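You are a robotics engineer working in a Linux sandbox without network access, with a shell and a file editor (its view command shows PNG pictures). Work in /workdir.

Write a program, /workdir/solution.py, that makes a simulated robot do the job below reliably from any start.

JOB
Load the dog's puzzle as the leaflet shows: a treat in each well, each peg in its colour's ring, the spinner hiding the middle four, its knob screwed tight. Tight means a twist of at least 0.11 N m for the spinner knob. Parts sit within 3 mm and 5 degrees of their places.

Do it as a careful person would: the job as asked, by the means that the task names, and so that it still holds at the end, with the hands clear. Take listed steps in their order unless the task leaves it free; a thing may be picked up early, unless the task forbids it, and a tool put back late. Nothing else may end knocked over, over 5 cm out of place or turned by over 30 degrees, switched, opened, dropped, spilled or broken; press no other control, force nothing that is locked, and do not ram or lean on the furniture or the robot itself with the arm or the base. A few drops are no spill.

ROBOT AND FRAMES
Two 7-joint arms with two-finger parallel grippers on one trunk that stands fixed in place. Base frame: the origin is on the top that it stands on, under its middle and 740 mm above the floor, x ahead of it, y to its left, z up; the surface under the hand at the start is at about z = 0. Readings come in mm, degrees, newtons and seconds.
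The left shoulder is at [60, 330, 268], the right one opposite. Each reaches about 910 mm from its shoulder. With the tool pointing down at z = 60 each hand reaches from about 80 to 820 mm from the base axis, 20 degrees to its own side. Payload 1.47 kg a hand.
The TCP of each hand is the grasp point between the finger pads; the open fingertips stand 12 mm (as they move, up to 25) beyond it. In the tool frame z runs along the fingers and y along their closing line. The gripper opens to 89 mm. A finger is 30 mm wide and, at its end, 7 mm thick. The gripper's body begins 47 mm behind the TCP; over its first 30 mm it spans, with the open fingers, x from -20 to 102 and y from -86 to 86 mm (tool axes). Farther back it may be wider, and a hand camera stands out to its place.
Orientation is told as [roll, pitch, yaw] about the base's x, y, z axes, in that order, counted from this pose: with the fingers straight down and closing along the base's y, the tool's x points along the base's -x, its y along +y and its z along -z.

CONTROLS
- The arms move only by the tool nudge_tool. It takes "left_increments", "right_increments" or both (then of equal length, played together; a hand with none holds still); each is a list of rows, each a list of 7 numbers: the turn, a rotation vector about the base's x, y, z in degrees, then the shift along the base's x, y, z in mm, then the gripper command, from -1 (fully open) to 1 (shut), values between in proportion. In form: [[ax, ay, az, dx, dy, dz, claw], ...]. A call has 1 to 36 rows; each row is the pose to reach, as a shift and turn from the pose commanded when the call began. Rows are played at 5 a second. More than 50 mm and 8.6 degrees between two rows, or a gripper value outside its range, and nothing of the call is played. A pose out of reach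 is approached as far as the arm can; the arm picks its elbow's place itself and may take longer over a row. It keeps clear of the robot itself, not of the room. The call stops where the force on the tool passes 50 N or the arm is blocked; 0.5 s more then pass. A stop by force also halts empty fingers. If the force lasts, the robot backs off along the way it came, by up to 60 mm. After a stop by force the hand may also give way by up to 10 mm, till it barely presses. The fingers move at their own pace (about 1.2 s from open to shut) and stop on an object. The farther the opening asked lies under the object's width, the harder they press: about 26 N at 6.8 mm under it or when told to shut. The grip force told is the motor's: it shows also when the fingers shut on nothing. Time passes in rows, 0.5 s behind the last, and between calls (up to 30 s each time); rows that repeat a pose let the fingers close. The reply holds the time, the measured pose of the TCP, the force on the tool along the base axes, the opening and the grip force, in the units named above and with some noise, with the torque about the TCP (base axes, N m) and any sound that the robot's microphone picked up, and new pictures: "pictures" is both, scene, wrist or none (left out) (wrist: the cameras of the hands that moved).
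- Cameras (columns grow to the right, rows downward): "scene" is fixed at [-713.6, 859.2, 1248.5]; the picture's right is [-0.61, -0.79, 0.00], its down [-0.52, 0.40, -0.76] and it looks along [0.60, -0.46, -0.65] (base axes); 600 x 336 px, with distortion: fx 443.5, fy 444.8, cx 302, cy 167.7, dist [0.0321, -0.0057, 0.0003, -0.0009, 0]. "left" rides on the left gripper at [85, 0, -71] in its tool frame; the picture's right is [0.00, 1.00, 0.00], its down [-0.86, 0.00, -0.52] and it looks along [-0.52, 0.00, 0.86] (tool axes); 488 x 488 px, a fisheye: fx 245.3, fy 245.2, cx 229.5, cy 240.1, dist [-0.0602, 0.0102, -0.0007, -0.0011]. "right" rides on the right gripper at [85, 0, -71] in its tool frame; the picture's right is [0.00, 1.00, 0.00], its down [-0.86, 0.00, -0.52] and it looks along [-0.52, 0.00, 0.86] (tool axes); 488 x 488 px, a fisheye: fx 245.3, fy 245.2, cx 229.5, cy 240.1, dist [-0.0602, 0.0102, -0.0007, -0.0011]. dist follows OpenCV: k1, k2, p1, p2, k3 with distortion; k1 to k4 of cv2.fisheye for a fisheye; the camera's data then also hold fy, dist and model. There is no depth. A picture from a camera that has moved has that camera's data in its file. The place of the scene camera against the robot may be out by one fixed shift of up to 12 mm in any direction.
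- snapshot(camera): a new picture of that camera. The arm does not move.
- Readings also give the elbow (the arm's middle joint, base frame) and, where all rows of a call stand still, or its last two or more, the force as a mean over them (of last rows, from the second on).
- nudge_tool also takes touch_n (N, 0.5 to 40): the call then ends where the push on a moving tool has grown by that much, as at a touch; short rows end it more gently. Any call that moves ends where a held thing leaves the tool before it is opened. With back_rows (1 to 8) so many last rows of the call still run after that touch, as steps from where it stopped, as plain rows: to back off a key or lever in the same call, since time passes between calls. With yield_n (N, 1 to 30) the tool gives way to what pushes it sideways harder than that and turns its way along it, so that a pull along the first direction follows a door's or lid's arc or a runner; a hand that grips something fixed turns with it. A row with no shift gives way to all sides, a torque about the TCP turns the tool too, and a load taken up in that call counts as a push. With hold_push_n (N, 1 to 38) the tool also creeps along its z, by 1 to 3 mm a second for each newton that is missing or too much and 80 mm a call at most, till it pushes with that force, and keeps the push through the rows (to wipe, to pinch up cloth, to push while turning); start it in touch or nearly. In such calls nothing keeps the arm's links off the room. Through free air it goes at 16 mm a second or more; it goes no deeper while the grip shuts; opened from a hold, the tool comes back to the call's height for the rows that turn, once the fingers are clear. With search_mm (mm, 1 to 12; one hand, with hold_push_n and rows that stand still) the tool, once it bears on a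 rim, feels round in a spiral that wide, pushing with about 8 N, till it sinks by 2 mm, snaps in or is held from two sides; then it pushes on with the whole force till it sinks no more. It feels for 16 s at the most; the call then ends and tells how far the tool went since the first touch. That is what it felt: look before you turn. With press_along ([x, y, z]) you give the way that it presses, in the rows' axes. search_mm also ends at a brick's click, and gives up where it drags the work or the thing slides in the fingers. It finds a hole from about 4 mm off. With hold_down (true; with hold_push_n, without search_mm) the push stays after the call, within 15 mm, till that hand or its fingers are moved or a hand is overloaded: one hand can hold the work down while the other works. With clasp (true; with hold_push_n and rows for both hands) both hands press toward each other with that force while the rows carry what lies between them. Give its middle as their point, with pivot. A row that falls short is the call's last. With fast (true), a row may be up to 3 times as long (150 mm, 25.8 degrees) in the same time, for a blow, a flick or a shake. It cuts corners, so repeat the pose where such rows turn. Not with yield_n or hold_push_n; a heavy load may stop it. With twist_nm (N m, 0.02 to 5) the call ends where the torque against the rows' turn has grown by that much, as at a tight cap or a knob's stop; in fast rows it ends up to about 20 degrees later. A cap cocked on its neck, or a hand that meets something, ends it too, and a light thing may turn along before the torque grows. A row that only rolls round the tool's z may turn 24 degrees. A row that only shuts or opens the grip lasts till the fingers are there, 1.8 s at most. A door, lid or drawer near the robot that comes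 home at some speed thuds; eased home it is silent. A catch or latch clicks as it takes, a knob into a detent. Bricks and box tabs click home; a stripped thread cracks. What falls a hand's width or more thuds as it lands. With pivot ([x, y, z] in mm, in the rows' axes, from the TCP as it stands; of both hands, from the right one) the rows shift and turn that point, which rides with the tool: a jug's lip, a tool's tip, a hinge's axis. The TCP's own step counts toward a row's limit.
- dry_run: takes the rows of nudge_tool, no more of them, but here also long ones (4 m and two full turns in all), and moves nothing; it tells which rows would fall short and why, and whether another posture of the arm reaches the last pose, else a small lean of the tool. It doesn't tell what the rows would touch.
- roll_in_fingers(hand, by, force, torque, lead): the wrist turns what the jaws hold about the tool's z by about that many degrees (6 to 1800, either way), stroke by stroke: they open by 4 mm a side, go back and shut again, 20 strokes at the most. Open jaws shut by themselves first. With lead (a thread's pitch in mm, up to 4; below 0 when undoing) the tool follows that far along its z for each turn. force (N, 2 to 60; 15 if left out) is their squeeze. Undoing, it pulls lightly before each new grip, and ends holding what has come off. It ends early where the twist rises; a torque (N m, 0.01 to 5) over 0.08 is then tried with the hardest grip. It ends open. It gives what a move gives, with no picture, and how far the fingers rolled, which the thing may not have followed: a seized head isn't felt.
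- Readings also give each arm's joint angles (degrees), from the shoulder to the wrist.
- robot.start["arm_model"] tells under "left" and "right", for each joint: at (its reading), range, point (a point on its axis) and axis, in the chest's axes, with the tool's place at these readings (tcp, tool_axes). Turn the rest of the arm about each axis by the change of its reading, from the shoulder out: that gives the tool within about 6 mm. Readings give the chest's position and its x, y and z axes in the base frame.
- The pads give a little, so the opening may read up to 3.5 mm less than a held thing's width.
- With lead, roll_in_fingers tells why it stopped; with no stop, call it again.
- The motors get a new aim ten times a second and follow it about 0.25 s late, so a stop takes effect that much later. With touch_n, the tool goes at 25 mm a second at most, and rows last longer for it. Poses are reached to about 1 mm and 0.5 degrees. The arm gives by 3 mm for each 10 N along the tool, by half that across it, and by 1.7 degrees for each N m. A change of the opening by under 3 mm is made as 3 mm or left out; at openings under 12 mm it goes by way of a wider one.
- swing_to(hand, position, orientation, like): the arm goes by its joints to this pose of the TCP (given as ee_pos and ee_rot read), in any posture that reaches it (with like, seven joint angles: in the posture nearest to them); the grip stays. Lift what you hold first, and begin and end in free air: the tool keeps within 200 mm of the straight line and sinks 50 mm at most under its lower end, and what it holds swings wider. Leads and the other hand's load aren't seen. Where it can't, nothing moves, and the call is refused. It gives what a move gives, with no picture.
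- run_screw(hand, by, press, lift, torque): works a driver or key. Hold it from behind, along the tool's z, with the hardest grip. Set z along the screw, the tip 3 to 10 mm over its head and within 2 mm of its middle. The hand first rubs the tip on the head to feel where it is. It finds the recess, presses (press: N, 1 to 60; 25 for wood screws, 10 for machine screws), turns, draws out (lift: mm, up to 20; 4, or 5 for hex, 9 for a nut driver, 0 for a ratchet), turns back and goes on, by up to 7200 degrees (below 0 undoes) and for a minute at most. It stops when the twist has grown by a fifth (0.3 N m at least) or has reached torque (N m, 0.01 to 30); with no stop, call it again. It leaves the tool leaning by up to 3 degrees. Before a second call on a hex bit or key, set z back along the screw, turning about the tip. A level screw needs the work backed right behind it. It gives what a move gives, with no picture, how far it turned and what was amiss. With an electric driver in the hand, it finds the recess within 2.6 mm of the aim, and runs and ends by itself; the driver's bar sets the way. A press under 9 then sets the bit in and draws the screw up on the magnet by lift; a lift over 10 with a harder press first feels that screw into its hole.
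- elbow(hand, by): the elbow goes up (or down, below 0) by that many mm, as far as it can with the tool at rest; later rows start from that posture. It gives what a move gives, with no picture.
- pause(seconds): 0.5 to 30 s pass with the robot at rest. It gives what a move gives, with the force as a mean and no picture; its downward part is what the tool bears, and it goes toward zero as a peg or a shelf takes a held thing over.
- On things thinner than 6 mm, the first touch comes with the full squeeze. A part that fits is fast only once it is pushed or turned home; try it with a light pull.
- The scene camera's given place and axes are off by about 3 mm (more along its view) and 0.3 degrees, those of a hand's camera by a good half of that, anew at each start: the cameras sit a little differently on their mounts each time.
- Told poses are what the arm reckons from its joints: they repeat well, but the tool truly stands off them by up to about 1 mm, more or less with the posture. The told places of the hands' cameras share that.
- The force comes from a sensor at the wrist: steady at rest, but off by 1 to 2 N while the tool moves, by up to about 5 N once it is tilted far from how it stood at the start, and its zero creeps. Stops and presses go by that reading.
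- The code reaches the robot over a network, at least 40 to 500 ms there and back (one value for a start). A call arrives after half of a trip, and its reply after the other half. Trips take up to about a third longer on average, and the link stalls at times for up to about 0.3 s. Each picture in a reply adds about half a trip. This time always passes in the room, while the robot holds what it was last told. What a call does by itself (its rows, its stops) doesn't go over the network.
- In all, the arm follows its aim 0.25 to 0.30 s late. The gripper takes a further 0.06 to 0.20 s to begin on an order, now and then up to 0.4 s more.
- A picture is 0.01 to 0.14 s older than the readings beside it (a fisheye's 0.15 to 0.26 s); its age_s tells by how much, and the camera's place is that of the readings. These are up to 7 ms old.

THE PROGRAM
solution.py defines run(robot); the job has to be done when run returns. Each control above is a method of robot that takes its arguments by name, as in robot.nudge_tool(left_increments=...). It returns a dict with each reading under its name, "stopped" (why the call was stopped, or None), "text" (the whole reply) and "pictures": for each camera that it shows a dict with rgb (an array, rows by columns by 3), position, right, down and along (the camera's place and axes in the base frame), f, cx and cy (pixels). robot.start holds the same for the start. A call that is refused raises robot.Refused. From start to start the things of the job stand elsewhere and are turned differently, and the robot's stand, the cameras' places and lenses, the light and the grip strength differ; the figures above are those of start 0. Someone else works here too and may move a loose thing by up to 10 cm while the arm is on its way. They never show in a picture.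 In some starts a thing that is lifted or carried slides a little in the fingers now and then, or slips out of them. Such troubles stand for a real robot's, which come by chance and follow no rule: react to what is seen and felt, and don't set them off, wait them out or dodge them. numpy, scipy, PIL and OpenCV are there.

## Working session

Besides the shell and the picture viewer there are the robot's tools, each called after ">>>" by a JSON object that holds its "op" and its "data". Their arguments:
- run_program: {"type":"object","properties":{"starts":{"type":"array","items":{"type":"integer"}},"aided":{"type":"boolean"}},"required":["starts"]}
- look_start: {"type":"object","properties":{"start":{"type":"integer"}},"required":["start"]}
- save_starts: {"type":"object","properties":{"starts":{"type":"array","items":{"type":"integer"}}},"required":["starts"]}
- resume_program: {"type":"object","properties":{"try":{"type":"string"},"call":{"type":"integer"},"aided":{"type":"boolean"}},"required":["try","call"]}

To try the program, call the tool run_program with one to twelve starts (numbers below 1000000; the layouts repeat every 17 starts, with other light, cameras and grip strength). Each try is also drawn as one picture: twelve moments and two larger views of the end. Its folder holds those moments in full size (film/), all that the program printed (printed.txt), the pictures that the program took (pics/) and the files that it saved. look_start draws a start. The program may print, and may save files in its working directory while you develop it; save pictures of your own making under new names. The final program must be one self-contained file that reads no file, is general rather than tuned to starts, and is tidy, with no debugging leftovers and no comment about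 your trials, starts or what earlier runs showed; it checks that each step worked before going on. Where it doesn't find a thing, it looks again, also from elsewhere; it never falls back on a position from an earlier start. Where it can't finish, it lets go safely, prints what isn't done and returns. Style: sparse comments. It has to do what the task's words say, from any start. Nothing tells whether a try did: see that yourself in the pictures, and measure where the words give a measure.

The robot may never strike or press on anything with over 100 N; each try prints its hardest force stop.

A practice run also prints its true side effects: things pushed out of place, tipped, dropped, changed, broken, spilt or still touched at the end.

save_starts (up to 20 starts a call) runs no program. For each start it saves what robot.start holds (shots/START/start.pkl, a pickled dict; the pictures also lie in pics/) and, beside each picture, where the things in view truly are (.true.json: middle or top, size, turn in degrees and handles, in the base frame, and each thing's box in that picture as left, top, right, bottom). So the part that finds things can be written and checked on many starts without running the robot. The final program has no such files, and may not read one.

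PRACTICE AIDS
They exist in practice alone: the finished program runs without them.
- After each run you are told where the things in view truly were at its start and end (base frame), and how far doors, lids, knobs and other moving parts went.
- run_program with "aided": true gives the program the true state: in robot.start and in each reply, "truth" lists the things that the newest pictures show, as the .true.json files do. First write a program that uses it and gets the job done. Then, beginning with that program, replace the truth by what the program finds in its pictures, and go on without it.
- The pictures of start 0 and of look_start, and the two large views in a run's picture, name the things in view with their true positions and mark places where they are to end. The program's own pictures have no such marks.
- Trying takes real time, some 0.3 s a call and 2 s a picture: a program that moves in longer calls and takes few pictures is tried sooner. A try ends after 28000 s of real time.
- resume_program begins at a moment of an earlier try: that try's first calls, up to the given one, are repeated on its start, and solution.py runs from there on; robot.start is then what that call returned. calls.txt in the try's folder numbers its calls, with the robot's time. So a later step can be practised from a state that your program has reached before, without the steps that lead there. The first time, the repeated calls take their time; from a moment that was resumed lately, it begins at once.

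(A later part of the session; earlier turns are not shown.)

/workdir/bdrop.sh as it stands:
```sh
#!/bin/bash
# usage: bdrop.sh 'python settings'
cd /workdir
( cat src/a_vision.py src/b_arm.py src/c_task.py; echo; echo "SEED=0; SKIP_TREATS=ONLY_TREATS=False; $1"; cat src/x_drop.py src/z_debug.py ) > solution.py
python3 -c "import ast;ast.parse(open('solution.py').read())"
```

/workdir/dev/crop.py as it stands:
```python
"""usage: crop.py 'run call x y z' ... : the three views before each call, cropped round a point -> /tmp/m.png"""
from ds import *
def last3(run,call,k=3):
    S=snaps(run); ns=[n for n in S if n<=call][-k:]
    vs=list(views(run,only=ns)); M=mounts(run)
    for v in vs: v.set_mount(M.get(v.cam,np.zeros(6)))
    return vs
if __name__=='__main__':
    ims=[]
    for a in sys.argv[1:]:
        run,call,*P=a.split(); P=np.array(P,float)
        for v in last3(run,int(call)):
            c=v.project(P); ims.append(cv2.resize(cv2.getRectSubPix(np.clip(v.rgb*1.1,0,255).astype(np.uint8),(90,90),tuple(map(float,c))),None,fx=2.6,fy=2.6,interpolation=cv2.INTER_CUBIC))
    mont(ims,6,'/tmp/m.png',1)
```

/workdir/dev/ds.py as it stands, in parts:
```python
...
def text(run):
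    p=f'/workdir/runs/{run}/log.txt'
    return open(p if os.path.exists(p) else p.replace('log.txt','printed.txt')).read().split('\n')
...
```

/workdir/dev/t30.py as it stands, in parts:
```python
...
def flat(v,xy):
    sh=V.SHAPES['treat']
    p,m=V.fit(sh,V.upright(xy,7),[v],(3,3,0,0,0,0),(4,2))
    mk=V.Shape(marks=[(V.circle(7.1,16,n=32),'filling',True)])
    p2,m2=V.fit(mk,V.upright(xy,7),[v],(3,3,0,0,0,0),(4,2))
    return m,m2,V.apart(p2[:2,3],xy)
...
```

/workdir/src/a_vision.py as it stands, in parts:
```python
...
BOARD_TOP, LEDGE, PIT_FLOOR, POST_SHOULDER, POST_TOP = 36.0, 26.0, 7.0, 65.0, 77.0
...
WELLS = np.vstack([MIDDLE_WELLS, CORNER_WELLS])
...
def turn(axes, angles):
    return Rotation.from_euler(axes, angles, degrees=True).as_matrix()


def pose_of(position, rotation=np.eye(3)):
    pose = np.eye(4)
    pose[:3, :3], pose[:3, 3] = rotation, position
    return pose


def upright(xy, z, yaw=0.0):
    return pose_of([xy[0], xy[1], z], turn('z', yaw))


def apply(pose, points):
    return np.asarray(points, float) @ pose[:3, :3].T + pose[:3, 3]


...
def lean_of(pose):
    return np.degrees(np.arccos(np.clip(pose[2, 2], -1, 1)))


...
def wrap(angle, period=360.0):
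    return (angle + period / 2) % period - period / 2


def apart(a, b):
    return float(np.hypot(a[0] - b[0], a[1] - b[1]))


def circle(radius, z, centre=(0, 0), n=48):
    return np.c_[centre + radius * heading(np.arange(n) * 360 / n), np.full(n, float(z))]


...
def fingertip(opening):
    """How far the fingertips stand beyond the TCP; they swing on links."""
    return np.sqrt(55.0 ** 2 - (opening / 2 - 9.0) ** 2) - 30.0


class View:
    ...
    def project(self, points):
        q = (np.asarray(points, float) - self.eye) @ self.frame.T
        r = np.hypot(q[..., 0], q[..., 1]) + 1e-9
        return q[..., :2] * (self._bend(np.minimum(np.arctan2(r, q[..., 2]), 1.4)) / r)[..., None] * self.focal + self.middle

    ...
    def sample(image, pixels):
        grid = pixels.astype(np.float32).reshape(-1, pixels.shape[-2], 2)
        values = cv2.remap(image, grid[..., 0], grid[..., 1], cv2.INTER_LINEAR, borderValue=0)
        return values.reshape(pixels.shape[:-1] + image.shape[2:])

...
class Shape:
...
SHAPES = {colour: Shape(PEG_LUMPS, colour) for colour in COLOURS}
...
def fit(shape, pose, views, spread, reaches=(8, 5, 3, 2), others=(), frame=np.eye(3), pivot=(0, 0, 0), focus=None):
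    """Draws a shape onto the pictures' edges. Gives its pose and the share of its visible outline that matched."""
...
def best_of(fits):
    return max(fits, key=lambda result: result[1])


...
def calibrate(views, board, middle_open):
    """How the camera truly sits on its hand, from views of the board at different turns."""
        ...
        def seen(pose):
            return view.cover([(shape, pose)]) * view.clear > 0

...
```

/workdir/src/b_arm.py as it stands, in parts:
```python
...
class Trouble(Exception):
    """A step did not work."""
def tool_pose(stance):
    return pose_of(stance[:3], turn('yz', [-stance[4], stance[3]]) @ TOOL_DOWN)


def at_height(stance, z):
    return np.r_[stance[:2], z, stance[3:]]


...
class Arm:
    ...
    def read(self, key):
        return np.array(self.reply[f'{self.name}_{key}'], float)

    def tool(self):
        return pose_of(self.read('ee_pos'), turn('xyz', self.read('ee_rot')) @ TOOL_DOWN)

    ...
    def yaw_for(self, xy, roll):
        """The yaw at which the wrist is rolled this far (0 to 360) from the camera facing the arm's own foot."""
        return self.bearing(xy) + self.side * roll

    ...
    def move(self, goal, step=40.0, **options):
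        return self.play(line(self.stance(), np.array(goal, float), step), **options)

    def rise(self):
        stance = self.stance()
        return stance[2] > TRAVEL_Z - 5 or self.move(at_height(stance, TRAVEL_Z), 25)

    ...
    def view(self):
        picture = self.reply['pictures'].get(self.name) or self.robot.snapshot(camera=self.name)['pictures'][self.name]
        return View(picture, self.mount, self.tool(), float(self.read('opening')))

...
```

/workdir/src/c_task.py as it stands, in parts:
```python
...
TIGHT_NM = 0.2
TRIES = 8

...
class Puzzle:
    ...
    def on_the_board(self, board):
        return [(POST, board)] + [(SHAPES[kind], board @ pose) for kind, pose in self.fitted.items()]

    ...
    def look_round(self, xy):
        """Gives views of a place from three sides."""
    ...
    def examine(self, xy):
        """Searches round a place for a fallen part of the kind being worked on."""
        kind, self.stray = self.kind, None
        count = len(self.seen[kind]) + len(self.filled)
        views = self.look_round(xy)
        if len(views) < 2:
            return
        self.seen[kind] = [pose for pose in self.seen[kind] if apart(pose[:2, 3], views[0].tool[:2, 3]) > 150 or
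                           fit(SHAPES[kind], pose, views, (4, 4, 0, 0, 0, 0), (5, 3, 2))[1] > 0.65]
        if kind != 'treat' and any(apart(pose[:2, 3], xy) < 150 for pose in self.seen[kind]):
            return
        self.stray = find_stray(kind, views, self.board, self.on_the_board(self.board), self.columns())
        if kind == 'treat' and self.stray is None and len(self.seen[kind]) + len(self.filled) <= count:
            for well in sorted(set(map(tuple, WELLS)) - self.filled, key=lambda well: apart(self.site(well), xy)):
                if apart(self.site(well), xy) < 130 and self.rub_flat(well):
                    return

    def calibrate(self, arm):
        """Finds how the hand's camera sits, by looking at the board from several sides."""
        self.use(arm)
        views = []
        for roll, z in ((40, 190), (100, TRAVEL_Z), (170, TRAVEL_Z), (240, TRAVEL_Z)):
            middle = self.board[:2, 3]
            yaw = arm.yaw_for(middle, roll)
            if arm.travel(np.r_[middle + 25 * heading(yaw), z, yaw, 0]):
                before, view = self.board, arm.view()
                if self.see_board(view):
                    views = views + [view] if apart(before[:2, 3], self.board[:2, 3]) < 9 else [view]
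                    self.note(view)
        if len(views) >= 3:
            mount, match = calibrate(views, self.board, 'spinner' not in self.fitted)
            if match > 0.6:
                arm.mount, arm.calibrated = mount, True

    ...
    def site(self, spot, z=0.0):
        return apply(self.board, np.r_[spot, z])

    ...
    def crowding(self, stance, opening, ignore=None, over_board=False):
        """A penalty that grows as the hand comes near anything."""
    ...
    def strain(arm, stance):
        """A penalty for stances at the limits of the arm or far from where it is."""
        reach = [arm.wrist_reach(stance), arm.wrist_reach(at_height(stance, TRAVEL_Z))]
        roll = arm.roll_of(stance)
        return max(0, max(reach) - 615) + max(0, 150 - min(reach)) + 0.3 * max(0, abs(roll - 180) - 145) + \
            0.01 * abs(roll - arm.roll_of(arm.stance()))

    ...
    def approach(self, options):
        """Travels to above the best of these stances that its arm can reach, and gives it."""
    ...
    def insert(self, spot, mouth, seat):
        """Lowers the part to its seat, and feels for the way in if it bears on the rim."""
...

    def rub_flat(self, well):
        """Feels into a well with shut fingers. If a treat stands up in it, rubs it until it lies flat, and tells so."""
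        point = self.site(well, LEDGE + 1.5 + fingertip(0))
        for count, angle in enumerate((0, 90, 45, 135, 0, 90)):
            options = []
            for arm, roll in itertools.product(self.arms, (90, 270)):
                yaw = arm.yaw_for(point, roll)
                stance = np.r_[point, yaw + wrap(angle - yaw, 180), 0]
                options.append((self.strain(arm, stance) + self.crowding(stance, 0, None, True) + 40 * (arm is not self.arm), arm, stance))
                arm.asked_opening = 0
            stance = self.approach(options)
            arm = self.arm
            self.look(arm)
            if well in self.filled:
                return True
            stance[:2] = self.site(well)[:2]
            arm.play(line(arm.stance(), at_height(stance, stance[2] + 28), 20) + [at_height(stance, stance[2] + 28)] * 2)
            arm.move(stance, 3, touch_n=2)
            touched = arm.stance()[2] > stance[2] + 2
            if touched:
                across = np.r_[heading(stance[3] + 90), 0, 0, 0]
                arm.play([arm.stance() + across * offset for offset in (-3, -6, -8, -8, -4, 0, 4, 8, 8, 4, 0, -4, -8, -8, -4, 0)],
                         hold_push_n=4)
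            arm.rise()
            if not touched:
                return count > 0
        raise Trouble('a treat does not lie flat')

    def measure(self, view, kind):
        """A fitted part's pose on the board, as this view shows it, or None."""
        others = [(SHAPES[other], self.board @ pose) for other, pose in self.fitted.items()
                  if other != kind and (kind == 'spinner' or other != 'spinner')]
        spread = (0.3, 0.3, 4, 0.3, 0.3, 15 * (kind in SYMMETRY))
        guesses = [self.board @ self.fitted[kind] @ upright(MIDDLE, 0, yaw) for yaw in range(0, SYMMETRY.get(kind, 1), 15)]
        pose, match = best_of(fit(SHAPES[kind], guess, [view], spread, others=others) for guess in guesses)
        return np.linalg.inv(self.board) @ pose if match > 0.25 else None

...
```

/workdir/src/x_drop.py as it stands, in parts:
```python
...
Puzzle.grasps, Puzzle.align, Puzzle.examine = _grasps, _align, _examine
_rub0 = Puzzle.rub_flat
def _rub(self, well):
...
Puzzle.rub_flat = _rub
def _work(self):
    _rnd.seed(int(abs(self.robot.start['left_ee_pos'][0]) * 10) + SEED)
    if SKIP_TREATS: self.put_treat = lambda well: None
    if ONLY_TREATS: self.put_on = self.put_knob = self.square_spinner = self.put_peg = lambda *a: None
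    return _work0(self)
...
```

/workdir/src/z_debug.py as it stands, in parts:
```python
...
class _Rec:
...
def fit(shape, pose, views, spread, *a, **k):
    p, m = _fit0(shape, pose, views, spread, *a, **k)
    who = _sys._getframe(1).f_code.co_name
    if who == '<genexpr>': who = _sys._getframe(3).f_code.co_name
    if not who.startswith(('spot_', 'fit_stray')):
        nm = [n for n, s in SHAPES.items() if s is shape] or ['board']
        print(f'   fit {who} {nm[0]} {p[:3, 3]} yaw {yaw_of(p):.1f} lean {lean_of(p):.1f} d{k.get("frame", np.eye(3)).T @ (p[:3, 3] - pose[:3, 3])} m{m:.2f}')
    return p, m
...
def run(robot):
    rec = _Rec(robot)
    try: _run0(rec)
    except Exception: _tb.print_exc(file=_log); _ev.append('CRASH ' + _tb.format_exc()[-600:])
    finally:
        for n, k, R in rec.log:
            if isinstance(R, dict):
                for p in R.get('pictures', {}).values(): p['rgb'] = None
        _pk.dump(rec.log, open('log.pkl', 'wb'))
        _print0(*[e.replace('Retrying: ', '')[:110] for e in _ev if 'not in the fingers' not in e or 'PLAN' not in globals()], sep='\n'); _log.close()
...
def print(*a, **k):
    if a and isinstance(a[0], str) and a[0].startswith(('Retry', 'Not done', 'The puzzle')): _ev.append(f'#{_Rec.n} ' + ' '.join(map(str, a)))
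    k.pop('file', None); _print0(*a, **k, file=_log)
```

```bash
cd /workdir; grep -E "^#(3[5-9]|4[0-9]|5[0-9]|6[0-9]) " runs/014_start4/log.txt | cut -c1-230 | sed 's/<rub_flat.*<recover//; s/<_rub.*<_work//'; python3 - <<'E'
import pickle
for run in ('014_start4','014_start5'):
    log=pickle.load(open(f'/workdir/runs/{run}/log.pkl','rb')); last=None
    for n,e in enumerate(log[:200]):
        if n>28 and isinstance(e[2],dict) and 'truth' in e[2]:
            t=e[2]['truth']; t=t['things'] if isinstance(t,dict) else t
            x=[(x['centre'],x['tilt'],x['yaw']) for x in t if x['name']=='dog treat' and x['centre'][2]>13]
            if x!=last: print(n,x); last=x
E
```

```text
#36 t77.3 l travel<look_round<examine<_examine<recover  p[282.1, -37.1, 145.5] r[-0.2, 0.0, 1.4] F[0.0, -0.2, -0.3] T0.0 w88.8/0.0 J3=5.1 
#39 t84.0 l travel<approach<rub_flat<_rub<examine  p[300.0, -52.4, 145.0] r[-0.1, 0.0, 0.2] F[0.0, -0.4, -0.3] T0.0 w0.0/22.0 J3=4.8 
#41 t86.5 l rub_flat<_rub<examine<_examine<recover  p[299.3, -52.7, 80.3] r[-0.2, 0.0, 0.2] F[0.2, -0.1, 0.0] T0.0 w0.0/22.2 J3=5.2 
#42 t89.3 l move<rub_flat<_rub<examine<_examine {'touch_n': 2} p[299.8, -52.7, 57.2] r[-0.1, 0.0, 0.2] F[0.5, 0.2, 0.5] T0.0 w0.0/23.1 J3=5.3 stopped in row 10 (left hand): the force on the tool changed by as much as was asked; th
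#43 t93.2 l rub_flat<_rub<examine<_examine<recover {'hold_push_n': 4} p[300.2, -53.4, 56.7] r[0.3, 0.0, 0.2] F[0.5, -0.7, 2.2] T-0.01 w0.0/22.1 J3=5.7 
#44 t95.0 l move<rise<rub_flat<_rub<examine  p[299.8, -53.1, 144.4] r[-0.3, -0.1, 0.2] F[0.2, -0.5, 0.1] T0.0 w0.0/22.1 J3=7.1 
#46 t99.2 l travel<approach<rub_flat<_rub<examine  p[298.9, -52.4, 144.4] r[-0.1, 0.0, 89.8] F[-0.1, -0.1, -0.3] T-0.01 w0.0/22.9 J3=6.7 
#48 t101.7 l rub_flat<_rub<examine<_examine<recover  p[298.6, -51.9, 78.7] r[-0.1, 0.0, 89.8] F[0.2, -0.3, 0.4] T0.0 w0.0/22.6 J3=7.0 
#49 t104.3 l move<rub_flat<_rub<examine<_examine {'touch_n': 2} p[299.7, -52.7, 57.0] r[-0.1, -0.1, 89.8] F[0.2, 0.3, 0.8] T-0.01 w0.0/22.7 J3=6.9 stopped in row 9 (left hand): the force on the tool changed by as much as was asked
#50 t108.3 l rub_flat<_rub<examine<_examine<recover {'hold_push_n': 4} p[300.4, -53.3, 58.1] r[0.4, 0.1, 90.3] F[-0.2, 0.2, 4.6] T0.01 w0.0/22.6 J3=7.3 
#51 t109.9 l move<rise<rub_flat<_rub<examine  p[299.1, -52.4, 143.7] r[-0.1, 0.1, 89.8] F[0.2, -0.1, 0.2] T0.0 w0.0/22.7 J3=8.5 
#53 t112.9 l travel<approach<rub_flat<_rub<examine  p[299.8, -52.9, 144.0] r[-0.2, 0.1, 45.1] F[0.2, 0.0, -0.2] T0.0 w0.0/22.8 J3=10.3 
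#55 t115.4 l rub_flat<_rub<examine<_examine<recover  p[299.8, -53.0, 79.3] r[-0.2, 0.1, 45.1] F[0.4, 0.0, -0.2] T-0.01 w0.0/22.7 J3=10.3 
#56 t118.2 l move<rub_flat<_rub<examine<_examine {'touch_n': 2} p[300.1, -52.9, 57.2] r[-0.1, 0.1, 45.1] F[0.3, 0.0, 0.4] T0.0 w0.0/22.5 J3=10.2 stopped in row 10 (left hand): the force on the tool changed by as much as was asked;
#57 t122.2 l rub_flat<_rub<examine<_examine<recover {'hold_push_n': 4} p[300.0, -53.9, 57.8] r[0.2, -0.2, 45.1] F[-0.3, 0.2, 4.6] T0.01 w0.0/22.5 J3=10.4 
#58 t123.8 l move<rise<rub_flat<_rub<examine  p[299.7, -53.4, 143.8] r[-0.1, -0.2, 45.2] F[0.3, -0.2, 0.1] T0.0 w0.0/23.0 J3=12.0 
#60 t128.0 l travel<approach<rub_flat<_rub<examine  p[298.9, -51.5, 143.6] r[0.0, -0.1, 135.3] F[0.0, -0.4, -0.4] T0.0 w0.0/22.6 J3=10.8 
#62 t130.4 l rub_flat<_rub<examine<_examine<recover  p[299.9, -53.3, 79.8] r[0.0, -0.1, 134.7] F[0.1, -0.1, 0.0] T0.0 w0.0/22.4 J3=10.8 
#63 t133.3 l move<rub_flat<_rub<examine<_examine {'touch_n': 2} p[300.0, -53.5, 57.4] r[0.0, -0.1, 134.7] F[0.2, -0.2, 0.7] T0.0 w0.0/22.7 J3=10.5 stopped in row 10 (left hand): the force on the tool changed by as much as was aske
#64 t137.2 l rub_flat<_rub<examine<_examine<recover {'hold_push_n': 4} p[299.2, -53.0, 57.2] r[0.0, 0.0, 134.8] F[-0.9, 0.4, 2.4] T0.01 w0.0/22.8 J3=10.7 
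#65 t138.8 l move<rise<rub_flat<_rub<examine  p[299.1, -52.3, 144.3] r[0.0, 0.3, 134.9] F[-1.0, -0.7, -0.5] T0.01 w0.0/22.2 J3=12.0 
#67 t141.8 l travel<approach<rub_flat<_rub<examine  p[299.6, -52.2, 144.1] r[0.0, 0.2, -179.9] F[0.2, -0.3, 0.0] T0.0 w0.0/22.9 J3=11.4 
#69 t144.4 l rub_flat<_rub<examine<_examine<recover  p[300.2, -53.3, 79.5] r[0.0, 0.2, -180.0] F[0.1, -0.4, 0.3] T0.0 w0.0/22.8 J3=11.3 
29 [([292.0, -52.0, 20.0], 90, 76.0)]
43 [([292.0, -52.0, 20.0], 90, 77.0)]
49 [([292.0, -52.0, 20.0], 90, 76.0)]
50 [([295.0, -52.0, 21.0], 76, 64.0)]
51 [([291.0, -52.0, 20.0], 90, 78.0)]
57 [([293.0, -53.0, 21.0], 83, 70.0)]
58 [([291.0, -51.0, 20.0], 90, 79.0)]
64 [([292.0, -51.0, 20.0], 88, 77.0)]
65 [([291.0, -51.0, 20.0], 90, 79.0)]
70 [([291.0, -52.0, 20.0], 90, 79.0)]
71 [([291.0, -51.0, 20.0], 90, 80.0)]
78 [([294.0, -51.0, 21.0], 77, 68.0)]
79 [([291.0, -51.0, 20.0], 90, 80.0)]
92 [([291.0, -51.0, 20.0], 90, 81.0)]
99 [([294.0, -51.0, 21.0], 77, 67.0)]
100 [([291.0, -51.0, 20.0], 90, 80.0)]
106 [([294.0, -54.0, 22.0], 77, 62.0)]
107 [([291.0, -51.0, 20.0], 90, 80.0)]
113 [([291.0, -52.0, 21.0], 95, 87.0)]
114 [([293.0, -50.0, 20.0], 90, 80.0)]
120 [([292.0, -51.0, 20.0], 90, 80.0)]
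121 [([292.0, -51.0, 20.0], 90, 81.0)]
127 [([295.0, -52.0, 21.0], 76, 66.0)]
128 [([291.0, -51.0, 20.0], 90, 81.0)]
141 [([291.0, -52.0, 20.0], 90, 81.0)]
142 [([291.0, -51.0, 20.0], 90, 81.0)]
147 [([291.0, -51.0, 20.0], 90, 80.0)]
148 [([294.0, -51.0, 21.0], 76, 67.0)]
149 [([291.0, -51.0, 20.0], 90, 81.0)]
155 [([293.0, -53.0, 21.0], 82, 70.0)]
156 [([291.0, -51.0, 20.0], 90, 81.0)]
162 [([291.0, -52.0, 20.0], 90, 81.0)]
163 [([291.0, -51.0, 20.0], 90, 81.0)]
175 [([291.0, -51.0, 20.0], 90, 80.0)]
176 [([294.0, -51.0, 21.0], 75, 66.0)]
177 [([291.0, -51.0, 20.0], 90, 80.0)]
197 [([294.0, -51.0, 21.0], 75, 66.0)]
198 [([291.0, -51.0, 20.0], 90, 81.0)]
29 [([299.0, 55.0, 22.0], 61, 17.0)]
40 [([299.0, 54.0, 22.0], 62, 17.0)]
41 [([299.0, 61.0, 22.0], 65, 10.0)]
42 [([300.0, 60.0, 22.0], 62, 8.0)]
48 [([297.0, 60.0, 22.0], 63, 2.0)]
49 [([292.0, 54.0, 20.0], 90, -18.0)]
55 [([293.0, 53.0, 21.0], 92, -19.0)]
56 [([293.0, 54.0, 20.0], 90, -17.0)]
62 [([295.0, 55.0, 21.0], 85, -15.0)]
63 [([293.0, 54.0, 20.0], 90, -19.0)]
69 [([293.0, 56.0, 21.0], 84, -13.0)]
70 [([293.0, 54.0, 20.0], 90, -19.0)]
76 [([297.0, 52.0, 20.0], 90, -19.0)]
77 [([298.0, 51.0, 20.0], 90, -19.0)]
90 [([298.0, 55.0, 20.0], 88, -19.0)]
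91 [([298.0, 55.0, 20.0], 90, -20.0)]
97 [([297.0, 56.0, 21.0], 87, -16.0)]
98 [([293.0, 56.0, 20.0], 90, -18.0)]
104 [([295.0, 54.0, 21.0], 93, -20.0)]
105 [([293.0, 56.0, 20.0], 90, -18.0)]
111 [([294.0, 57.0, 21.0], 85, -14.0)]
112 [([293.0, 56.0, 20.0], 90, -19.0)]
125 [([297.0, 55.0, 21.0], 87, -16.0)]
126 [([299.0, 54.0, 20.0], 90, -17.0)]
139 [([298.0, 55.0, 20.0], 90, -17.0)]
146 [([296.0, 55.0, 21.0], 92, -16.0)]
147 [([293.0, 57.0, 20.0], 90, -15.0)]
153 [([294.0, 55.0, 21.0], 94, -17.0)]
154 [([293.0, 57.0, 20.0], 90, -14.0)]
160 [([295.0, 59.0, 21.0], 79, -3.0)]
161 [([293.0, 56.0, 20.0], 90, -12.0)]
167 [([293.0, 57.0, 20.0], 90, -12.0)]
174 [([296.0, 56.0, 21.0], 91, -12.0)]
175 [([293.0, 56.0, 20.0], 90, -11.0)]
188 [([293.0, 57.0, 20.0], 90, -10.0)]
195 [([296.0, 56.0, 21.0], 90, -9.0)]
196 [([299.0, 55.0, 20.0], 90, -8.0)]
```

```bash
cd /workdir/dev; cat > t35.py <<'E'
from crop import *
import time
def cases(run):
    log=pickle.load(open(f'/workdir/runs/{run}/log.pkl','rb')); T=text(run); n=0; b=None; k=0; pend=False
    for l in T:
        if l.startswith('#'):
            n=int(l.split()[0][1:]); pend='travel<look_round' in l or 'travel<examine' in l
            k=k+1 if pend else 0
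        m=re.search(r'fit refine board \[(.*?)\] yaw (\S+)',l)
        if m:
            b=V.upright(np.array(m[1].split(),float)[:2],0,float(m[2]))
            if pend and k==3:
                k=0; tr={}
                for e in log[n-4:n+2]:
                    if isinstance(e[2],dict) and 'truth' in e[2]:
                        t=e[2]['truth']; t=t['things'] if isinstance(t,dict) else t
                        for x in t: tr[tuple(x['centre'])]=x
                yield n,last3(run,n+1),b,list(tr.values())
if __name__=='__main__':
  sh=V.SHAPES['treat']; pv=np.array([0,0,8.]); ims=[]
  for run in sys.argv[1:]:
    done=set()
    for n,vs,b,tr in cases(run):
        for w in V.apply(b,np.c_[V.WELLS,np.full(8,20.5)]):
            if V.apart(w,vs[-1].tool[:2,3])>75: continue
            t=[(tuple((x['centre']-w).round()[:2].tolist()),x['tilt'],x['yaw']) for x in tr if x['name']=='dog treat' and V.apart(x['centre'],w)<20]
            key=(tuple((w/10).round()),tuple(x[1:] for x in t))
            if key in done or len(t)>1 or t and t[0][1]%180<5: continue
            done.add(key)
            fits=[V.fit(sh,V.pose_of(w+r@[0,0,o-8],r),vs,(3,3,1,10,10,10),(5,3,2),[(V.POST,b)],pivot=pv) for lean,o in ((42,0),(62,0),(90,0),(90,6)) for az in range(0,360,30) for r in [V.turn('yz',[lean,az])]]
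            p,m=V.best_of(fits)
            top=V.apply(p,pv)+[0,0,12]
            wood=[np.median(v.sample(v.val,v.project(V.circle(36,36,w[:2])))) for v in vs]
            br=[float(np.median(v.sample(v.val,v.project(V.circle(3,top[2],top[:2]))))/x) for v,x in zip(vs,wood)]
            print(run[4:],n,t,(V.apply(p,pv)-w).round()[:2],f'lean {V.lean_of(p):.0f} az {np.degrees(np.arctan2(p[1,2],p[0,2])):.0f} m{m:.2f}',np.round(br,2))
E
python3 t35.py 014_start4 014_start5 013_start3 013_start2| cut -c1-130
```

```text
start4 36 [((-7.0, 1.0), 90, 76.0)] [-6.  1.] lean 94 az 175 m0.52 [0.88 0.87 0.92]
start4 36 [] [ 5. -0.] lean 78 az -2 m0.37 [0.46 0.34 0.33]
start4 36 [] [-3.  5.] lean 83 az 118 m0.33 [0.52 0.46 0.52]
start4 85 [((-9.0, 2.0), 90, 80.0)] [-8.  2.] lean 90 az 167 m0.69 [0.91 0.88 0.88]
start4 85 [] [ 2. -3.] lean 85 az 58 m0.27 [0.29 0.44 0.35]
start4 134 [((-9.0, 2.0), 90, 81.0)] [-7.  2.] lean 98 az 175 m0.58 [0.88 0.93 0.93]
start5 34 [((4.0, 5.0), 61, 17.0)] [3. 5.] lean 107 az 93 m0.56 [0.83 0.8  0.88]
start5 34 [] [-2. -4.] lean 78 az -119 m0.35 [0.35 0.35 0.49]
start5 83 [((2.0, -4.0), 90, -19.0)] [ 1. -5.] lean 85 az -107 m0.65 [0.87 0.85 0.86]
start5 83 [] [ 4. -3.] lean 83 az -34 m0.38 [0.33 0.43 0.34]
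start5 83 [] [-0.  5.] lean 79 az 90 m0.47 [0.35 0.37 0.43]
start5 132 [((4.0, -1.0), 90, -17.0)] [ 4. -1.] lean 100 az -110 m0.58 [0.84 0.89 0.93]
start5 181 [((-3.0, 1.0), 90, -11.0)] [-3.  1.] lean 86 az 83 m0.61 [0.91 0.87 0.9 ]
start5 230 [((-4.0, 1.0), 90, -5.0)] [-2.  3.] lean 104 az -97 m0.56 [0.88 0.86 0.9 ]
start3 130 [((3.0, -2.0), 41, 146.0)] [ 2. -2.] lean 39 az 125 m0.80 [0.64 0.54 0.67]
start3 130 [] [4. 5.] lean 100 az 54 m0.39 [0.52 0.42 0.52]
start3 178 [] [ 3. -6.] lean 86 az -62 m0.39 [0.41 0.53 0.42]
start3 178 [] [2. 5.] lean 86 az 62 m0.31 [0.35 0.4  0.48]
start3 378 [((5.0, 4.0), 90, -53.0)] [4. 3.] lean 88 az 39 m0.58 [0.79 0.74 0.76]
start2 127 [] [3. 5.] lean 96 az 52 m0.40 [0.51 0.36 0.46]
start2 169 [] [-5.  3.] lean 100 az 152 m0.45 [0.46 0.42 0.32]
start2 336 [((1.0, -4.0), 39, 179.0)] [ 1. -3.] lean 41 az 60 m0.81 [0.52 0.41 0.56]
```

```bash
cd /workdir; python3 - <<'E'
p='src/c_task.py'; s=open(p).read()
def rep(a,b,cnt=1):
    global s
    assert s.count(a)==cnt,(a,s.count(a))
    s=s.replace(a,b)
def between(a,b,new):
    global s
    i=s.index(a); j=s.index(b,i) if b else len(s)
    s=s[:i]+new+s[j:]
rep("""        count = len(self.seen[kind]) + len(self.filled)
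""","")
between("        if kind == 'treat' and self.stray is None and","    def calibrate(self","""        if kind == 'treat' and self.stray is None:
            for well in set(map(tuple, WELLS)) - self.filled:
                if apart(self.site(well), xy) < 130:
                    self.flatten(well, views)

""")
between("    def rub_flat(self","    def measure(self",'''    def flatten(self, well, views):
        """If a treat stands up in this well, tips it over with a corner of the shut fingers until it lies flat."""
        for _ in range(8):
            centre = self.site(well, LEDGE + 1.5)
            pose = None if well in self.filled else find_wedged(views, centre, self.on_the_board(self.board))
            if pose is None:
                return
            way = pose[:3, 2] * [1, 1, 0] / np.linalg.norm(pose[:2, 2])
            way *= np.sign(way @ (centre - apply(pose, [0, 0, 8])) if abs(lean_of(pose) - 90) < 15 else -pose[2, 2])
            options = []
            for arm, roll in itertools.product(self.arms, (90, 270)):
                yaw = arm.yaw_for(centre, roll)
                stance = np.r_[0, 0, 0, yaw + wrap(np.degrees(np.arctan2(way[1], way[0])) - yaw, 180), -45]
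                stance[:3] = centre - 11.5 * way - apply(tool_pose(stance), [-15, 0, fingertip(0)])
                options.append((self.strain(arm, stance) + self.crowding(stance, 0, None, True) + 30 * (arm is not self.arm), arm, stance))
                arm.asked_opening = 0
            stance = self.approach(options)
            self.arm.move(at_height(stance, stance[2] + 30), 20)
            self.arm.move(stance, 3, touch_n=2)
            self.arm.move(at_height(stance, max(stance[2], self.arm.stance()[2] - 1)) + np.r_[23 * way, 0, 0], 2, touch_n=12)
            self.arm.rise()
            views = self.look_round(centre)
        raise Trouble('a treat does not lie flat')

''')
open(p,'w').write(s)
p='src/a_vision.py'; s=open(p).read()
s+='''

def find_wedged(views, well, others):
    """The pose of a treat that leans or stands on edge down in the well at this point, or None."""
    middle, pivot = np.r_[well[:2], PIT_FLOOR + 13.5], np.array([0, 0, 8.0])
    guesses = [pose_of(middle + turn('yz', [lean, azimuth]) @ [0, 0, shift - 8], turn('yz', [lean, azimuth]))
               for lean, shift in ((42, 0), (62, 0), (90, 0), (90, 6)) for azimuth in range(0, 360, 30)]
    pose, match = best_of(fit(SHAPES['treat'], guess, views, (3, 3, 1, 10, 10, 10), (5, 3, 2), others, pivot=pivot) for guess in guesses)
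    top = apply(pose, pivot) + [0, 0, 12]
    light = np.median([np.median(view.sample(view.val, view.project(circle(3, top[2], top[:2])))) /
                       (np.median(view.sample(view.val, view.project(circle(36, BOARD_TOP, well[:2])))) + 1) for view in views])
    return pose if match > 0.4 and match + light > 1.1 and abs(pose[2, 2]) < 0.95 else None
'''
open(p,'w').write(s)
p='src/x_drop.py'; s=open(p).read()
between("_rub0 = Puzzle","def _work(self)","""_fw0 = find_wedged
def find_wedged(views, well, others):
    p = _fw0(views, well, others)
    tr = next((R['truth'] for _, _, R in _Rec.me.log[::-1] if isinstance(R, dict) and 'truth' in R), [])
    tr = tr['things'] if isinstance(tr, dict) else tr
    t = [((t['centre'] - well).round()[:2].tolist(), t['tilt']) for t in tr if t['name'] == 'dog treat' and apart(t['centre'], well) < 20]
    if t or p is not None: print('Retrying: WEDGED', None if p is None else round(lean_of(p)), t)
    return p
""")
open(p,'w').write(s)
p='src/z_debug.py'; s=open(p).read()
rep("rec = _Rec(robot)","rec = _Rec.me = _Rec(robot)")
rep("('spot_', 'fit_stray')","('spot_', 'fit_stray', 'find_wedged')")
open(p,'w').write(s)
E
python3 - <<'E'
import sys; sys.path.insert(0,'/workdir/src')
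exec(open('/workdir/src/a_vision.py').read()); exec(open('/workdir/src/b_arm.py').read())
print(apply(tool_pose([0,0,0,0,-45]),[(-15,0,24),(15,0,24)]))
E
sed -i 's/^TRIES = 8/TRIES = 8/' src/c_task.py; ./bdrop.sh "ONLY_TREATS=True; TRIES=3; PLAN=[('treat','side-pit')]*12"
```

```text
[[ -6.36396103   0.         -27.57716447]
 [-27.57716447   0.          -6.36396103]]
```

>>> {"op": "run_program", "data": {"starts": [4,5], "aided": true}}

```text
start 4: the program ran to its end; ended at 931 s after 382 calls; force stops 1, the hardest at 50 N; side effects: none; picture: runs/015_start4/film.png
truly, at the start (base frame, mm): dog puzzle board middle [337.0, -26.0, 39.0], turned 171.0 degrees; dog treat middle [256.0, 381.0, 12.0], turned -84.0 degrees; dog treat middle [258.0, 326.0, 12.0], turned -84.0 degrees; dog treat middle [267.0, 268.0, 12.0], turned -84.0 degrees; dog treat middle [270.0, 209.0, 12.0], turned -84.0 degrees; dog treat middle [314.0, 385.0, 12.0], turned -84.0 degrees; dog treat middle [316.0, 330.0, 12.0], turned -84.0 degrees; dog treat middle [325.0, 275.0, 12.0], turned -84.0 degrees; dog treat middle [328.0, 217.0, 12.0], turned -84.0 degrees; puzzle peg middle [544.0, -378.0, 26.0], turned -70.0 degrees; puzzle peg middle [323.0, -206.0, 26.0], turned 96.0 degrees; puzzle peg middle [211.0, -295.0, 26.0], turned 80.0 degrees; puzzle peg middle [451.0, -285.0, 26.0], turned -73.0 degrees; clover spinner middle [495.0, 288.0, 14.0], turned -132.0 degrees; spinner knob middle [321.0, -405.0, 10.0], turned 19.0 degrees; treat tin middle [292.0, 298.0, 5.0], turned -84.0 degrees
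truly, at the end (base frame, mm): dog puzzle board middle [337.0, -27.0, 39.0], turned 171.0 degrees; dog treat middle [459.0, 5.0, 16.0], turned -115.0 degrees; dog treat middle [237.0, 38.0, 16.0], turned -178.0 degrees; dog treat middle [444.0, -99.0, 16.0], turned -119.0 degrees; dog treat middle [219.0, -63.0, 21.0], turned 151.0 degrees; dog treat middle [371.0, -2.0, 16.0], turned 66.0 degrees; dog treat middle [307.0, 14.0, 16.0], turned -113.0 degrees; dog treat middle [368.0, -61.0, 16.0], turned 72.0 degrees; dog treat middle [302.0, -54.0, 22.0], turned 41.0 degrees; puzzle peg middle [544.0, -378.0, 26.0], turned -70.0 degrees; puzzle peg middle [323.0, -206.0, 26.0], turned 96.0 degrees; puzzle peg middle [211.0, -295.0, 26.0], turned 80.0 degrees; puzzle peg middle [451.0, -285.0, 26.0], turned -73.0 degrees; clover spinner middle [495.0, 288.0, 14.0], turned -132.0 degrees; spinner knob middle [321.0, -405.0, 10.0], turned 19.0 degrees; treat tin middle [292.0, 298.0, 5.0], turned -84.0 degrees
#30 HARNESS let treat go, side-pit at [300. -53.]
#37 WEDGED 90 [([-8.0, -2.0], 90)]
#49 WEDGED 92 [([-7.0, 2.0], 90)]
#61 EXAMINED treat stray None truth [([302, -53, 22], 46)]
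#80 HARNESS let treat go, side-pit at [365. -63.]
#87 WEDGED 56 [([-0.0, 2.0], 58)]
#99 EXAMINED treat stray None truth [([302, -53, 22], 46)]
#119 HARNESS let treat go, side-pit at [375.   2.]
#126 WEDGED 57 [([-4.0, -4.0], 59)]
#138 EXAMINED treat stray None truth [([302, -53, 22], 46)]
#158 HARNESS let treat go, side-pit at [310.  12.]
#165 WEDGED 80 [([-3.0, 5.0], 90)]
#177 WEDGED 78 [([-4.0, -0.0], 90)]
#189 WEDGED 93 [([-5.0, -8.0], 90)]
#201 WEDGED 91 [([-5.0, -8.0], 90)]
#213 WEDGED 96 [([-5.0, -8.0], 90)]
#226 WEDGED 57 [([-4.0, -1.0], 122)]
#238 EXAMINED treat stray None truth [([302, -54, 22], 45)]
#257 HARNESS let treat go, side-pit at [217. -59.]
#264 WEDGED 57 [([2.0, 0.0], 58)]
#276 WEDGED 37 [([2.0, -4.0], 39)]
#290 EXAMINED treat stray None truth [([219, -63, 21], 35), ([302, -54, 22], 45)]
#309 HARNESS let treat go, side-pit at [441. -96.]
#325 EXAMINED treat stray None truth [([219, -63, 21], 35), ([302, -54, 22], 45)]
#345 HARNESS let treat go, side-pit at [457.   7.]
#352 EXAMINED treat stray None truth [([302, -54, 22], 45)]
#372 HARNESS let treat go, side-pit at [234.  44.]
#380 EXAMINED treat stray None truth [([219, -63, 21], 35), ([302, -54, 22], 45)]
#382 The puzzle is loaded.

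start 5: the program ran to its end; ended at 1217 s after 515 calls; force stops 0; side effects: none; picture: runs/015_start5/film.png
truly, at the start (base frame, mm): dog puzzle board middle [331.0, 81.0, 39.0], turned -5.0 degrees; dog treat middle [216.0, 467.0, 12.0], turned -77.0 degrees; dog treat middle [225.0, 412.0, 12.0], turned -77.0 degrees; dog treat middle [241.0, 356.0, 12.0], turned -77.0 degrees; dog treat middle [251.0, 298.0, 12.0], turned -77.0 degrees; dog treat middle [273.0, 478.0, 12.0], turned -77.0 degrees; dog treat middle [282.0, 423.0, 12.0], turned -77.0 degrees; dog treat middle [297.0, 370.0, 12.0], turned -77.0 degrees; dog treat middle [308.0, 313.0, 12.0], turned -77.0 degrees; puzzle peg middle [399.0, -355.0, 26.0], turned 53.0 degrees; puzzle peg middle [425.0, -123.0, 26.0], turned 133.0 degrees; puzzle peg middle [338.0, -100.0, 26.0], turned -146.0 degrees; puzzle peg middle [313.0, -298.0, 26.0], turned -120.0 degrees; clover spinner middle [472.0, 392.0, 14.0], turned 132.0 degrees; spinner knob middle [527.0, -155.0, 10.0], turned 127.0 degrees; treat tin middle [262.0, 389.0, 5.0], turned -77.0 degrees
truly, at the end (base frame, mm): dog puzzle board middle [334.0, 80.0, 39.0], turned -5.0 degrees; dog treat middle [218.0, 35.0, 22.0], turned -11.0 degrees; dog treat middle [223.0, 145.0, 16.0], turned -23.0 degrees; dog treat middle [455.0, 118.0, 21.0], turned -160.0 degrees; dog treat middle [440.0, 21.0, 21.0], turned -166.0 degrees; dog treat middle [296.0, 47.0, 16.0], turned -51.0 degrees; dog treat middle [367.0, 106.0, 16.0], turned -111.0 degrees; dog treat middle [307.0, 112.0, 16.0], turned 133.0 degrees; dog treat middle [362.0, 48.0, 16.0], turned 95.0 degrees; puzzle peg middle [399.0, -355.0, 26.0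], turned 53.0 degrees; puzzle peg middle [425.0, -123.0, 26.0], turned 133.0 degrees; puzzle peg middle [338.0, -100.0, 26.0], turned -146.0 degrees; puzzle peg middle [313.0, -298.0, 26.0], turned -120.0 degrees; clover spinner middle [472.0, 392.0, 14.0], turned 132.0 degrees; spinner knob middle [527.0, -155.0, 10.0], turned 127.0 degrees; treat tin middle [262.0, 389.0, 5.0], turned -77.0 degrees
#28 HARNESS let treat go, side-pit at [295.  51.]
#35 WEDGED 85 [([-1.0, -1.0], 90)]
#49 WEDGED 99 [([-2.0, 10.0], 90)]
#61 WEDGED 98 [([-2.0, 10.0], 90)]
#74 WEDGED 59 [([-2.0, 2.0], 122)]
#86 EXAMINED treat stray None truth []
#107 HARNESS let treat go, side-pit at [361.  46.]
#114 WEDGED 44 [([-3.0, 4.0], 47)]
#127 WEDGED 44 [([-2.0, 3.0], 47)]
#139 EXAMINED treat stray None truth []
#159 HARNESS let treat go, side-pit at [366. 113.]
#166 EXAMINED treat stray None truth []
#173 not where it was
#181 EXAMINED treat stray None truth []
#200 HARNESS let treat go, side-pit at [301. 118.]
#207 WEDGED 51 [([-3.0, -2.0], 60)]
#220 WEDGED 61 [([-2.0, -1.0], 60)]
#245 WEDGED 60 [([-3.0, -4.0], 60)]
#258 WEDGED 46 [([-0.0, -4.0], 49)]
#270 EXAMINED treat stray None truth []
#294 HARNESS let treat go, side-pit at [216.  36.]
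#304 WEDGED 85 [([1.0, 0.0], 90)]
#318 WEDGED 88 [([4.0, 6.0], 90)]
#332 EXAMINED treat stray None truth [([217, 35, 22], 129)]
#354 HARNESS let treat go, side-pit at [442.  17.]
#362 WEDGED 74 [([-4.0, 2.0], 90)]
#375 WEDGED 84 [([2.0, 3.0], 90)]
#387 WEDGED 80 [([-0.0, 3.0], 90)]
#399 WEDGED 93 [([9.0, 3.0], 90)]
#411 EXAMINED treat stray None truth [([218, 35, 22], 129), ([440, 21, 21], 140)]
#424 out of reach
#431 EXAMINED treat stray None truth []
#454 HARNESS let treat go, side-pit at [451. 121.]
#461 EXAMINED treat stray None truth [([455, 118, 22], 40), ([440, 21, 21], 140)]
#480 HARNESS let treat go, side-pit at [226. 141.]
#490 WEDGED 90 [([3.0, -6.0], 90)]
#502 WEDGED 55 [([0.0, 1.0], 58)]
#514 EXAMINED treat stray None truth [([218, 35, 22], 129)]
#515 The puzzle is loaded.
```

```bash
cd /workdir; grep -B4 -A3 -E "50 N|passed 50|force on the tool (passed|exceed)" runs/015_start4/log.txt | cut -c1-260 | head -20; grep -n "stopped" runs/015_start4/log.txt | grep -v "as much as was asked" | cut -c1-300; grep -B12 "Retrying: out of reach" runs/015_start5/log.txt | cut -c1-220 | tail -16;  grep -B6 "Retrying: not where" runs/015_start5/log.txt | cut -c1-220
```

```text
Retrying: WEDGED 57 [([-4.0, -4.0], 59)]
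#128 t304.6 l travel<approach<flatten<examine<_examine  p[373.6, 19.9, 145.0] r[0.0, 45.0, 93.8] F[-0.1, 0.1, 0.2] T0.02 w0.0/19.8 J3=-9.2 
#129 t306.0 l move<flatten<examine<_examine<recover  p[374.1, 19.9, 85.1] r[0.0, 44.9, 93.7] F[0.1, 0.0, -0.5] T-0.01 w0.0/20.3 J3=-9.1 
#130 t308.8 l move<flatten<examine<_examine<recover {'touch_n': 2} p[374.2, 19.3, 55.3] r[0.0, 44.9, 93.8] F[-0.6, -0.3, -0.6] T0.08 w0.0/19.6 J3=-8.8 
#131 t311.3 l move<flatten<examine<_examine<recover {'touch_n': 12} p[376.9, 9.0, 55.8] r[-0.2, 44.7, 94.1] F[-0.4, -0.3, -0.6] T0.04 w0.0/0.0 J3=-7.9 stopped in row 10 (left hand): the force on the tool passed its limit at 50 N (the reading stops so far: 1, t
#132 t312.9 l move<rise<flatten<examine<_examine  p[376.7, 9.4, 145.5] r[-0.2, 44.7, 94.1] F[-0.1, -0.2, -0.6] T0.0 w0.0/0.0 J3=-7.2  stops so far: 1, the hardest at 50 N
#133 t318.1 l travel<look_round<flatten<examine<_examine  p[375.4, 2.4, 145.1] r[-0.1, 0.0, -1.2] F[-0.6, 0.0, -0.8] T0.0 w88.8/0.1 J3=8.3  stops so far: 1, the hardest at 50 N
   fit refine board [337.54 -25.96   0.23] yaw 170.8 lean 0.1 d[ 0.17 -0.55  0.23] m0.99
#135 t323.4 l travel<look_round<flatten<examine<_examine  p[375.3, 1.9, 146.1] r[0.1, -0.1, 118.9] F[-0.5, -0.4, -0.2] T0.0 w88.8/0.0 J3=6.4  stops so far: 1, the hardest at 50 N
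   fit refine board [337.42 -25.8    0.41] yaw 170.8 lean 0.1 d[-0.15  0.14  0.41] m1.00
#137 t328.8 l travel<look_round<flatten<examine<_examine  p[375.5, 1.7, 145.4] r[0.1, 0.0, -121.0] F[-0.5, -0.5, -0.4] T0.0 w88.8/0.0 J3=4.5  stops so far: 1, the hardest at 50 N
   fit refine board [337.37 -25.82   0.29] yaw 170.8 lean 0.1 d[-0.09 -0.02  0.29] m0.98
Retrying: EXAMINED treat stray None truth [([302, -53, 22], 46)]
#140 t333.6 l travel<approach<hover_over<pick<fetch  p[315.6, 342.4, 145.3] r[0.3, -29.8, -90.1] F[-0.2, -0.6, -0.6] T0.02 w50.1/0.1 J3=-46.8  stops so far: 1, the hardest at 50 N
#142 t335.3 l move<pick<fetch<bring<put_treat  p[316.3, 341.5, 90.2] r[-0.1, -29.9, -90.1] F[-0.5, -0.5, -0.4] T0.04 w50.1/0.1 J3=-56.4  stops so far: 1, the hardest at 50 N
#143 t337.4 l move<pick<fetch<bring<put_treat {'touch_n': 6} p[316.9, 341.1, 60.8] r[0.0, -29.9, -90.1] F[-0.6, -0.2, -0.8] T0.06 w50.1/0.1 J3=-64.7  stops so far: 1, the hardest at 50 N
   fit pick treat [316.67 329.64   4.26] yaw 0.0 lean 0.0 d[-0.05  0.22  0.26] m0.97
   fit pick treat [316.62 329.12   4.  ] yaw 0.0 lean 0.0 d[-0.06 -0.52  0.  ] m0.95
#145 t339.8 l pick<fetch<bring<put_treat {'touch_n': 5} p[316.7, 341.5, 34.7] r[0.0, -29.8, -90.1] F[-0.2, -0.4, -0.6] T0.02 w40.0/0.0 J3=-75.5  stops so far: 1, the hardest at 50 N
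#146 t341.7 l grip<pick<fetch<bring<put_treat  p[316.6, 341.5, 34.7] r[0.0, -29.8, -90.1] F[-0.3, -0.5, -0.7] T0.03 w24.4/28.4 J3=-75.4  stops so far: 1, the hardest at 50 N
174:#131 t311.3 l move<flatten<examine<_examine<recover {'touch_n': 12} p[376.9, 9.0, 55.8] r[-0.2, 44.7, 94.1] F[-0.4, -0.3, -0.6] T0.04 w0.0/0.0 J3=-7.9 stopped in row 10 (left hand): the force on the tool passed its limit at 50 N (the reading stops so far: 1, the hardest at 50 N
#413 t976.4 l travel<park<use<approach<hover_over  p[320.3, 450.1, 259.9] r[-0.1, 0.1, 44.7] F[-0.1, -0.1, -0.3] T-0.01 w50.0/0.0 J3=-16.0 
#414 dry right hand would fall short: row 22, 23, 24, 25, 26, 27, 28, 29, 30 (row 22: the arm would meet the other arm; short by 13.0 mm and 1.0 degrees; no clear posture reaches the last pose from here)
#415 dry right hand would fall short: row 22, 23, 24, 25, 26, 27, 28, 29, 30 (row 22: the arm would meet the other arm; short by 19.0 mm and 2.0 degrees; no clear posture reaches the last pose from here)
#416 dry right hand would fall short: row 23, 24, 25, 26, 27, 28, 29, 30 (row 23: the arm is stretched; short by 15.0 mm and 2.0 degrees; no clear posture reaches the last pose from here)
#417 dry right hand would fall short: row 23, 24, 25, 26, 27, 28, 29, 30 (row 23: the arm is stretched; short by 33.0 mm and 4.0 degrees; no clear posture reaches the last pose from here)
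#418 dry right hand would fall short: row 22, 23, 24, 25, 26, 27, 28, 29, 30 (row 22: the arm would meet the other arm; short by 16.0 mm and 3.0 degrees; no clear posture reaches the last pose from here)
#419 dry right hand would fall short: row 22, 23, 24, 25, 26, 27, 28, 29, 30 (row 22: the arm is stretched; short by 12.0 mm and 2.0 degrees; no clear posture reaches the last pose from here)
#420 dry right hand would fall short: row 22, 23, 24, 25, 26, 27, 28, 29, 30 (row 22: the arm is stretched; short by 9.0 mm and 2.0 degrees; no clear posture reaches the last pose from here)
#421 dry right hand would fall short: row 27 (row 27: the arm is stretched; short by 27.0 mm and 310.0 degrees; another posture of the arm reaches the last pose)
#422 dry right hand would fall short: row 25 (row 25: the arm would meet the other arm; short by 17.0 mm and 233.0 degrees; another posture of the arm reaches the last pose)
#423 dry right hand would fall short: row 28 (row 28: the arm is stretched; short by 18.0 mm and 5.0 degrees; another posture of the arm reaches the last pose)
#424 dry right hand would fall short: row 20, 21, 22, 23, 24, 25, 26, 27, 28, 29, 30 (row 20: the arm is stretched; short by 6.0 mm and 1.0 degrees; no clear posture reaches the last pose from here)
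Retrying: out of reach
#167 t389.4 l raise_elbow<approach<hover_over<pick<fetch<bring {'by': 300} p[375.2, 129.6, 145.3] r[0.0, -0.1, -107.5] F[-0.2, -0.3, -0.2] T0.0 w88.8/0.1 J3=40.6  left hand out of reach, approached as far as the arm can:
#169 t393.0 l travel<approach<hover_over<pick<fetch  p[295.5, 382.4, 144.8] r[0.1, -29.8, -80.1] F[-0.1, -0.5, 0.1] T0.01 w50.0/0.1 J3=-11.4 
#171 t394.9 l move<pick<fetch<bring<put_treat  p[295.1, 381.3, 90.0] r[0.0, -29.8, -80.1] F[-0.4, -0.5, 0.1] T0.04 w50.0/0.0 J3=-12.7 
#172 t396.8 l move<pick<fetch<bring<put_treat {'touch_n': 6} p[294.8, 380.8, 60.2] r[0.0, -29.8, -80.0] F[-0.1, -0.7, 0.1] T0.02 w50.0/0.0 J3=-13.7 
   fit pick treat [296.99 367.83   2.3 ] yaw 0.0 lean 0.0 d[ 0.23 -1.39 -1.7 ] m0.44
   fit pick treat [296.99 367.83   4.  ] yaw 0.0 lean 0.0 d[0. 0. 0.] m0.00
Retrying: not where it was
```

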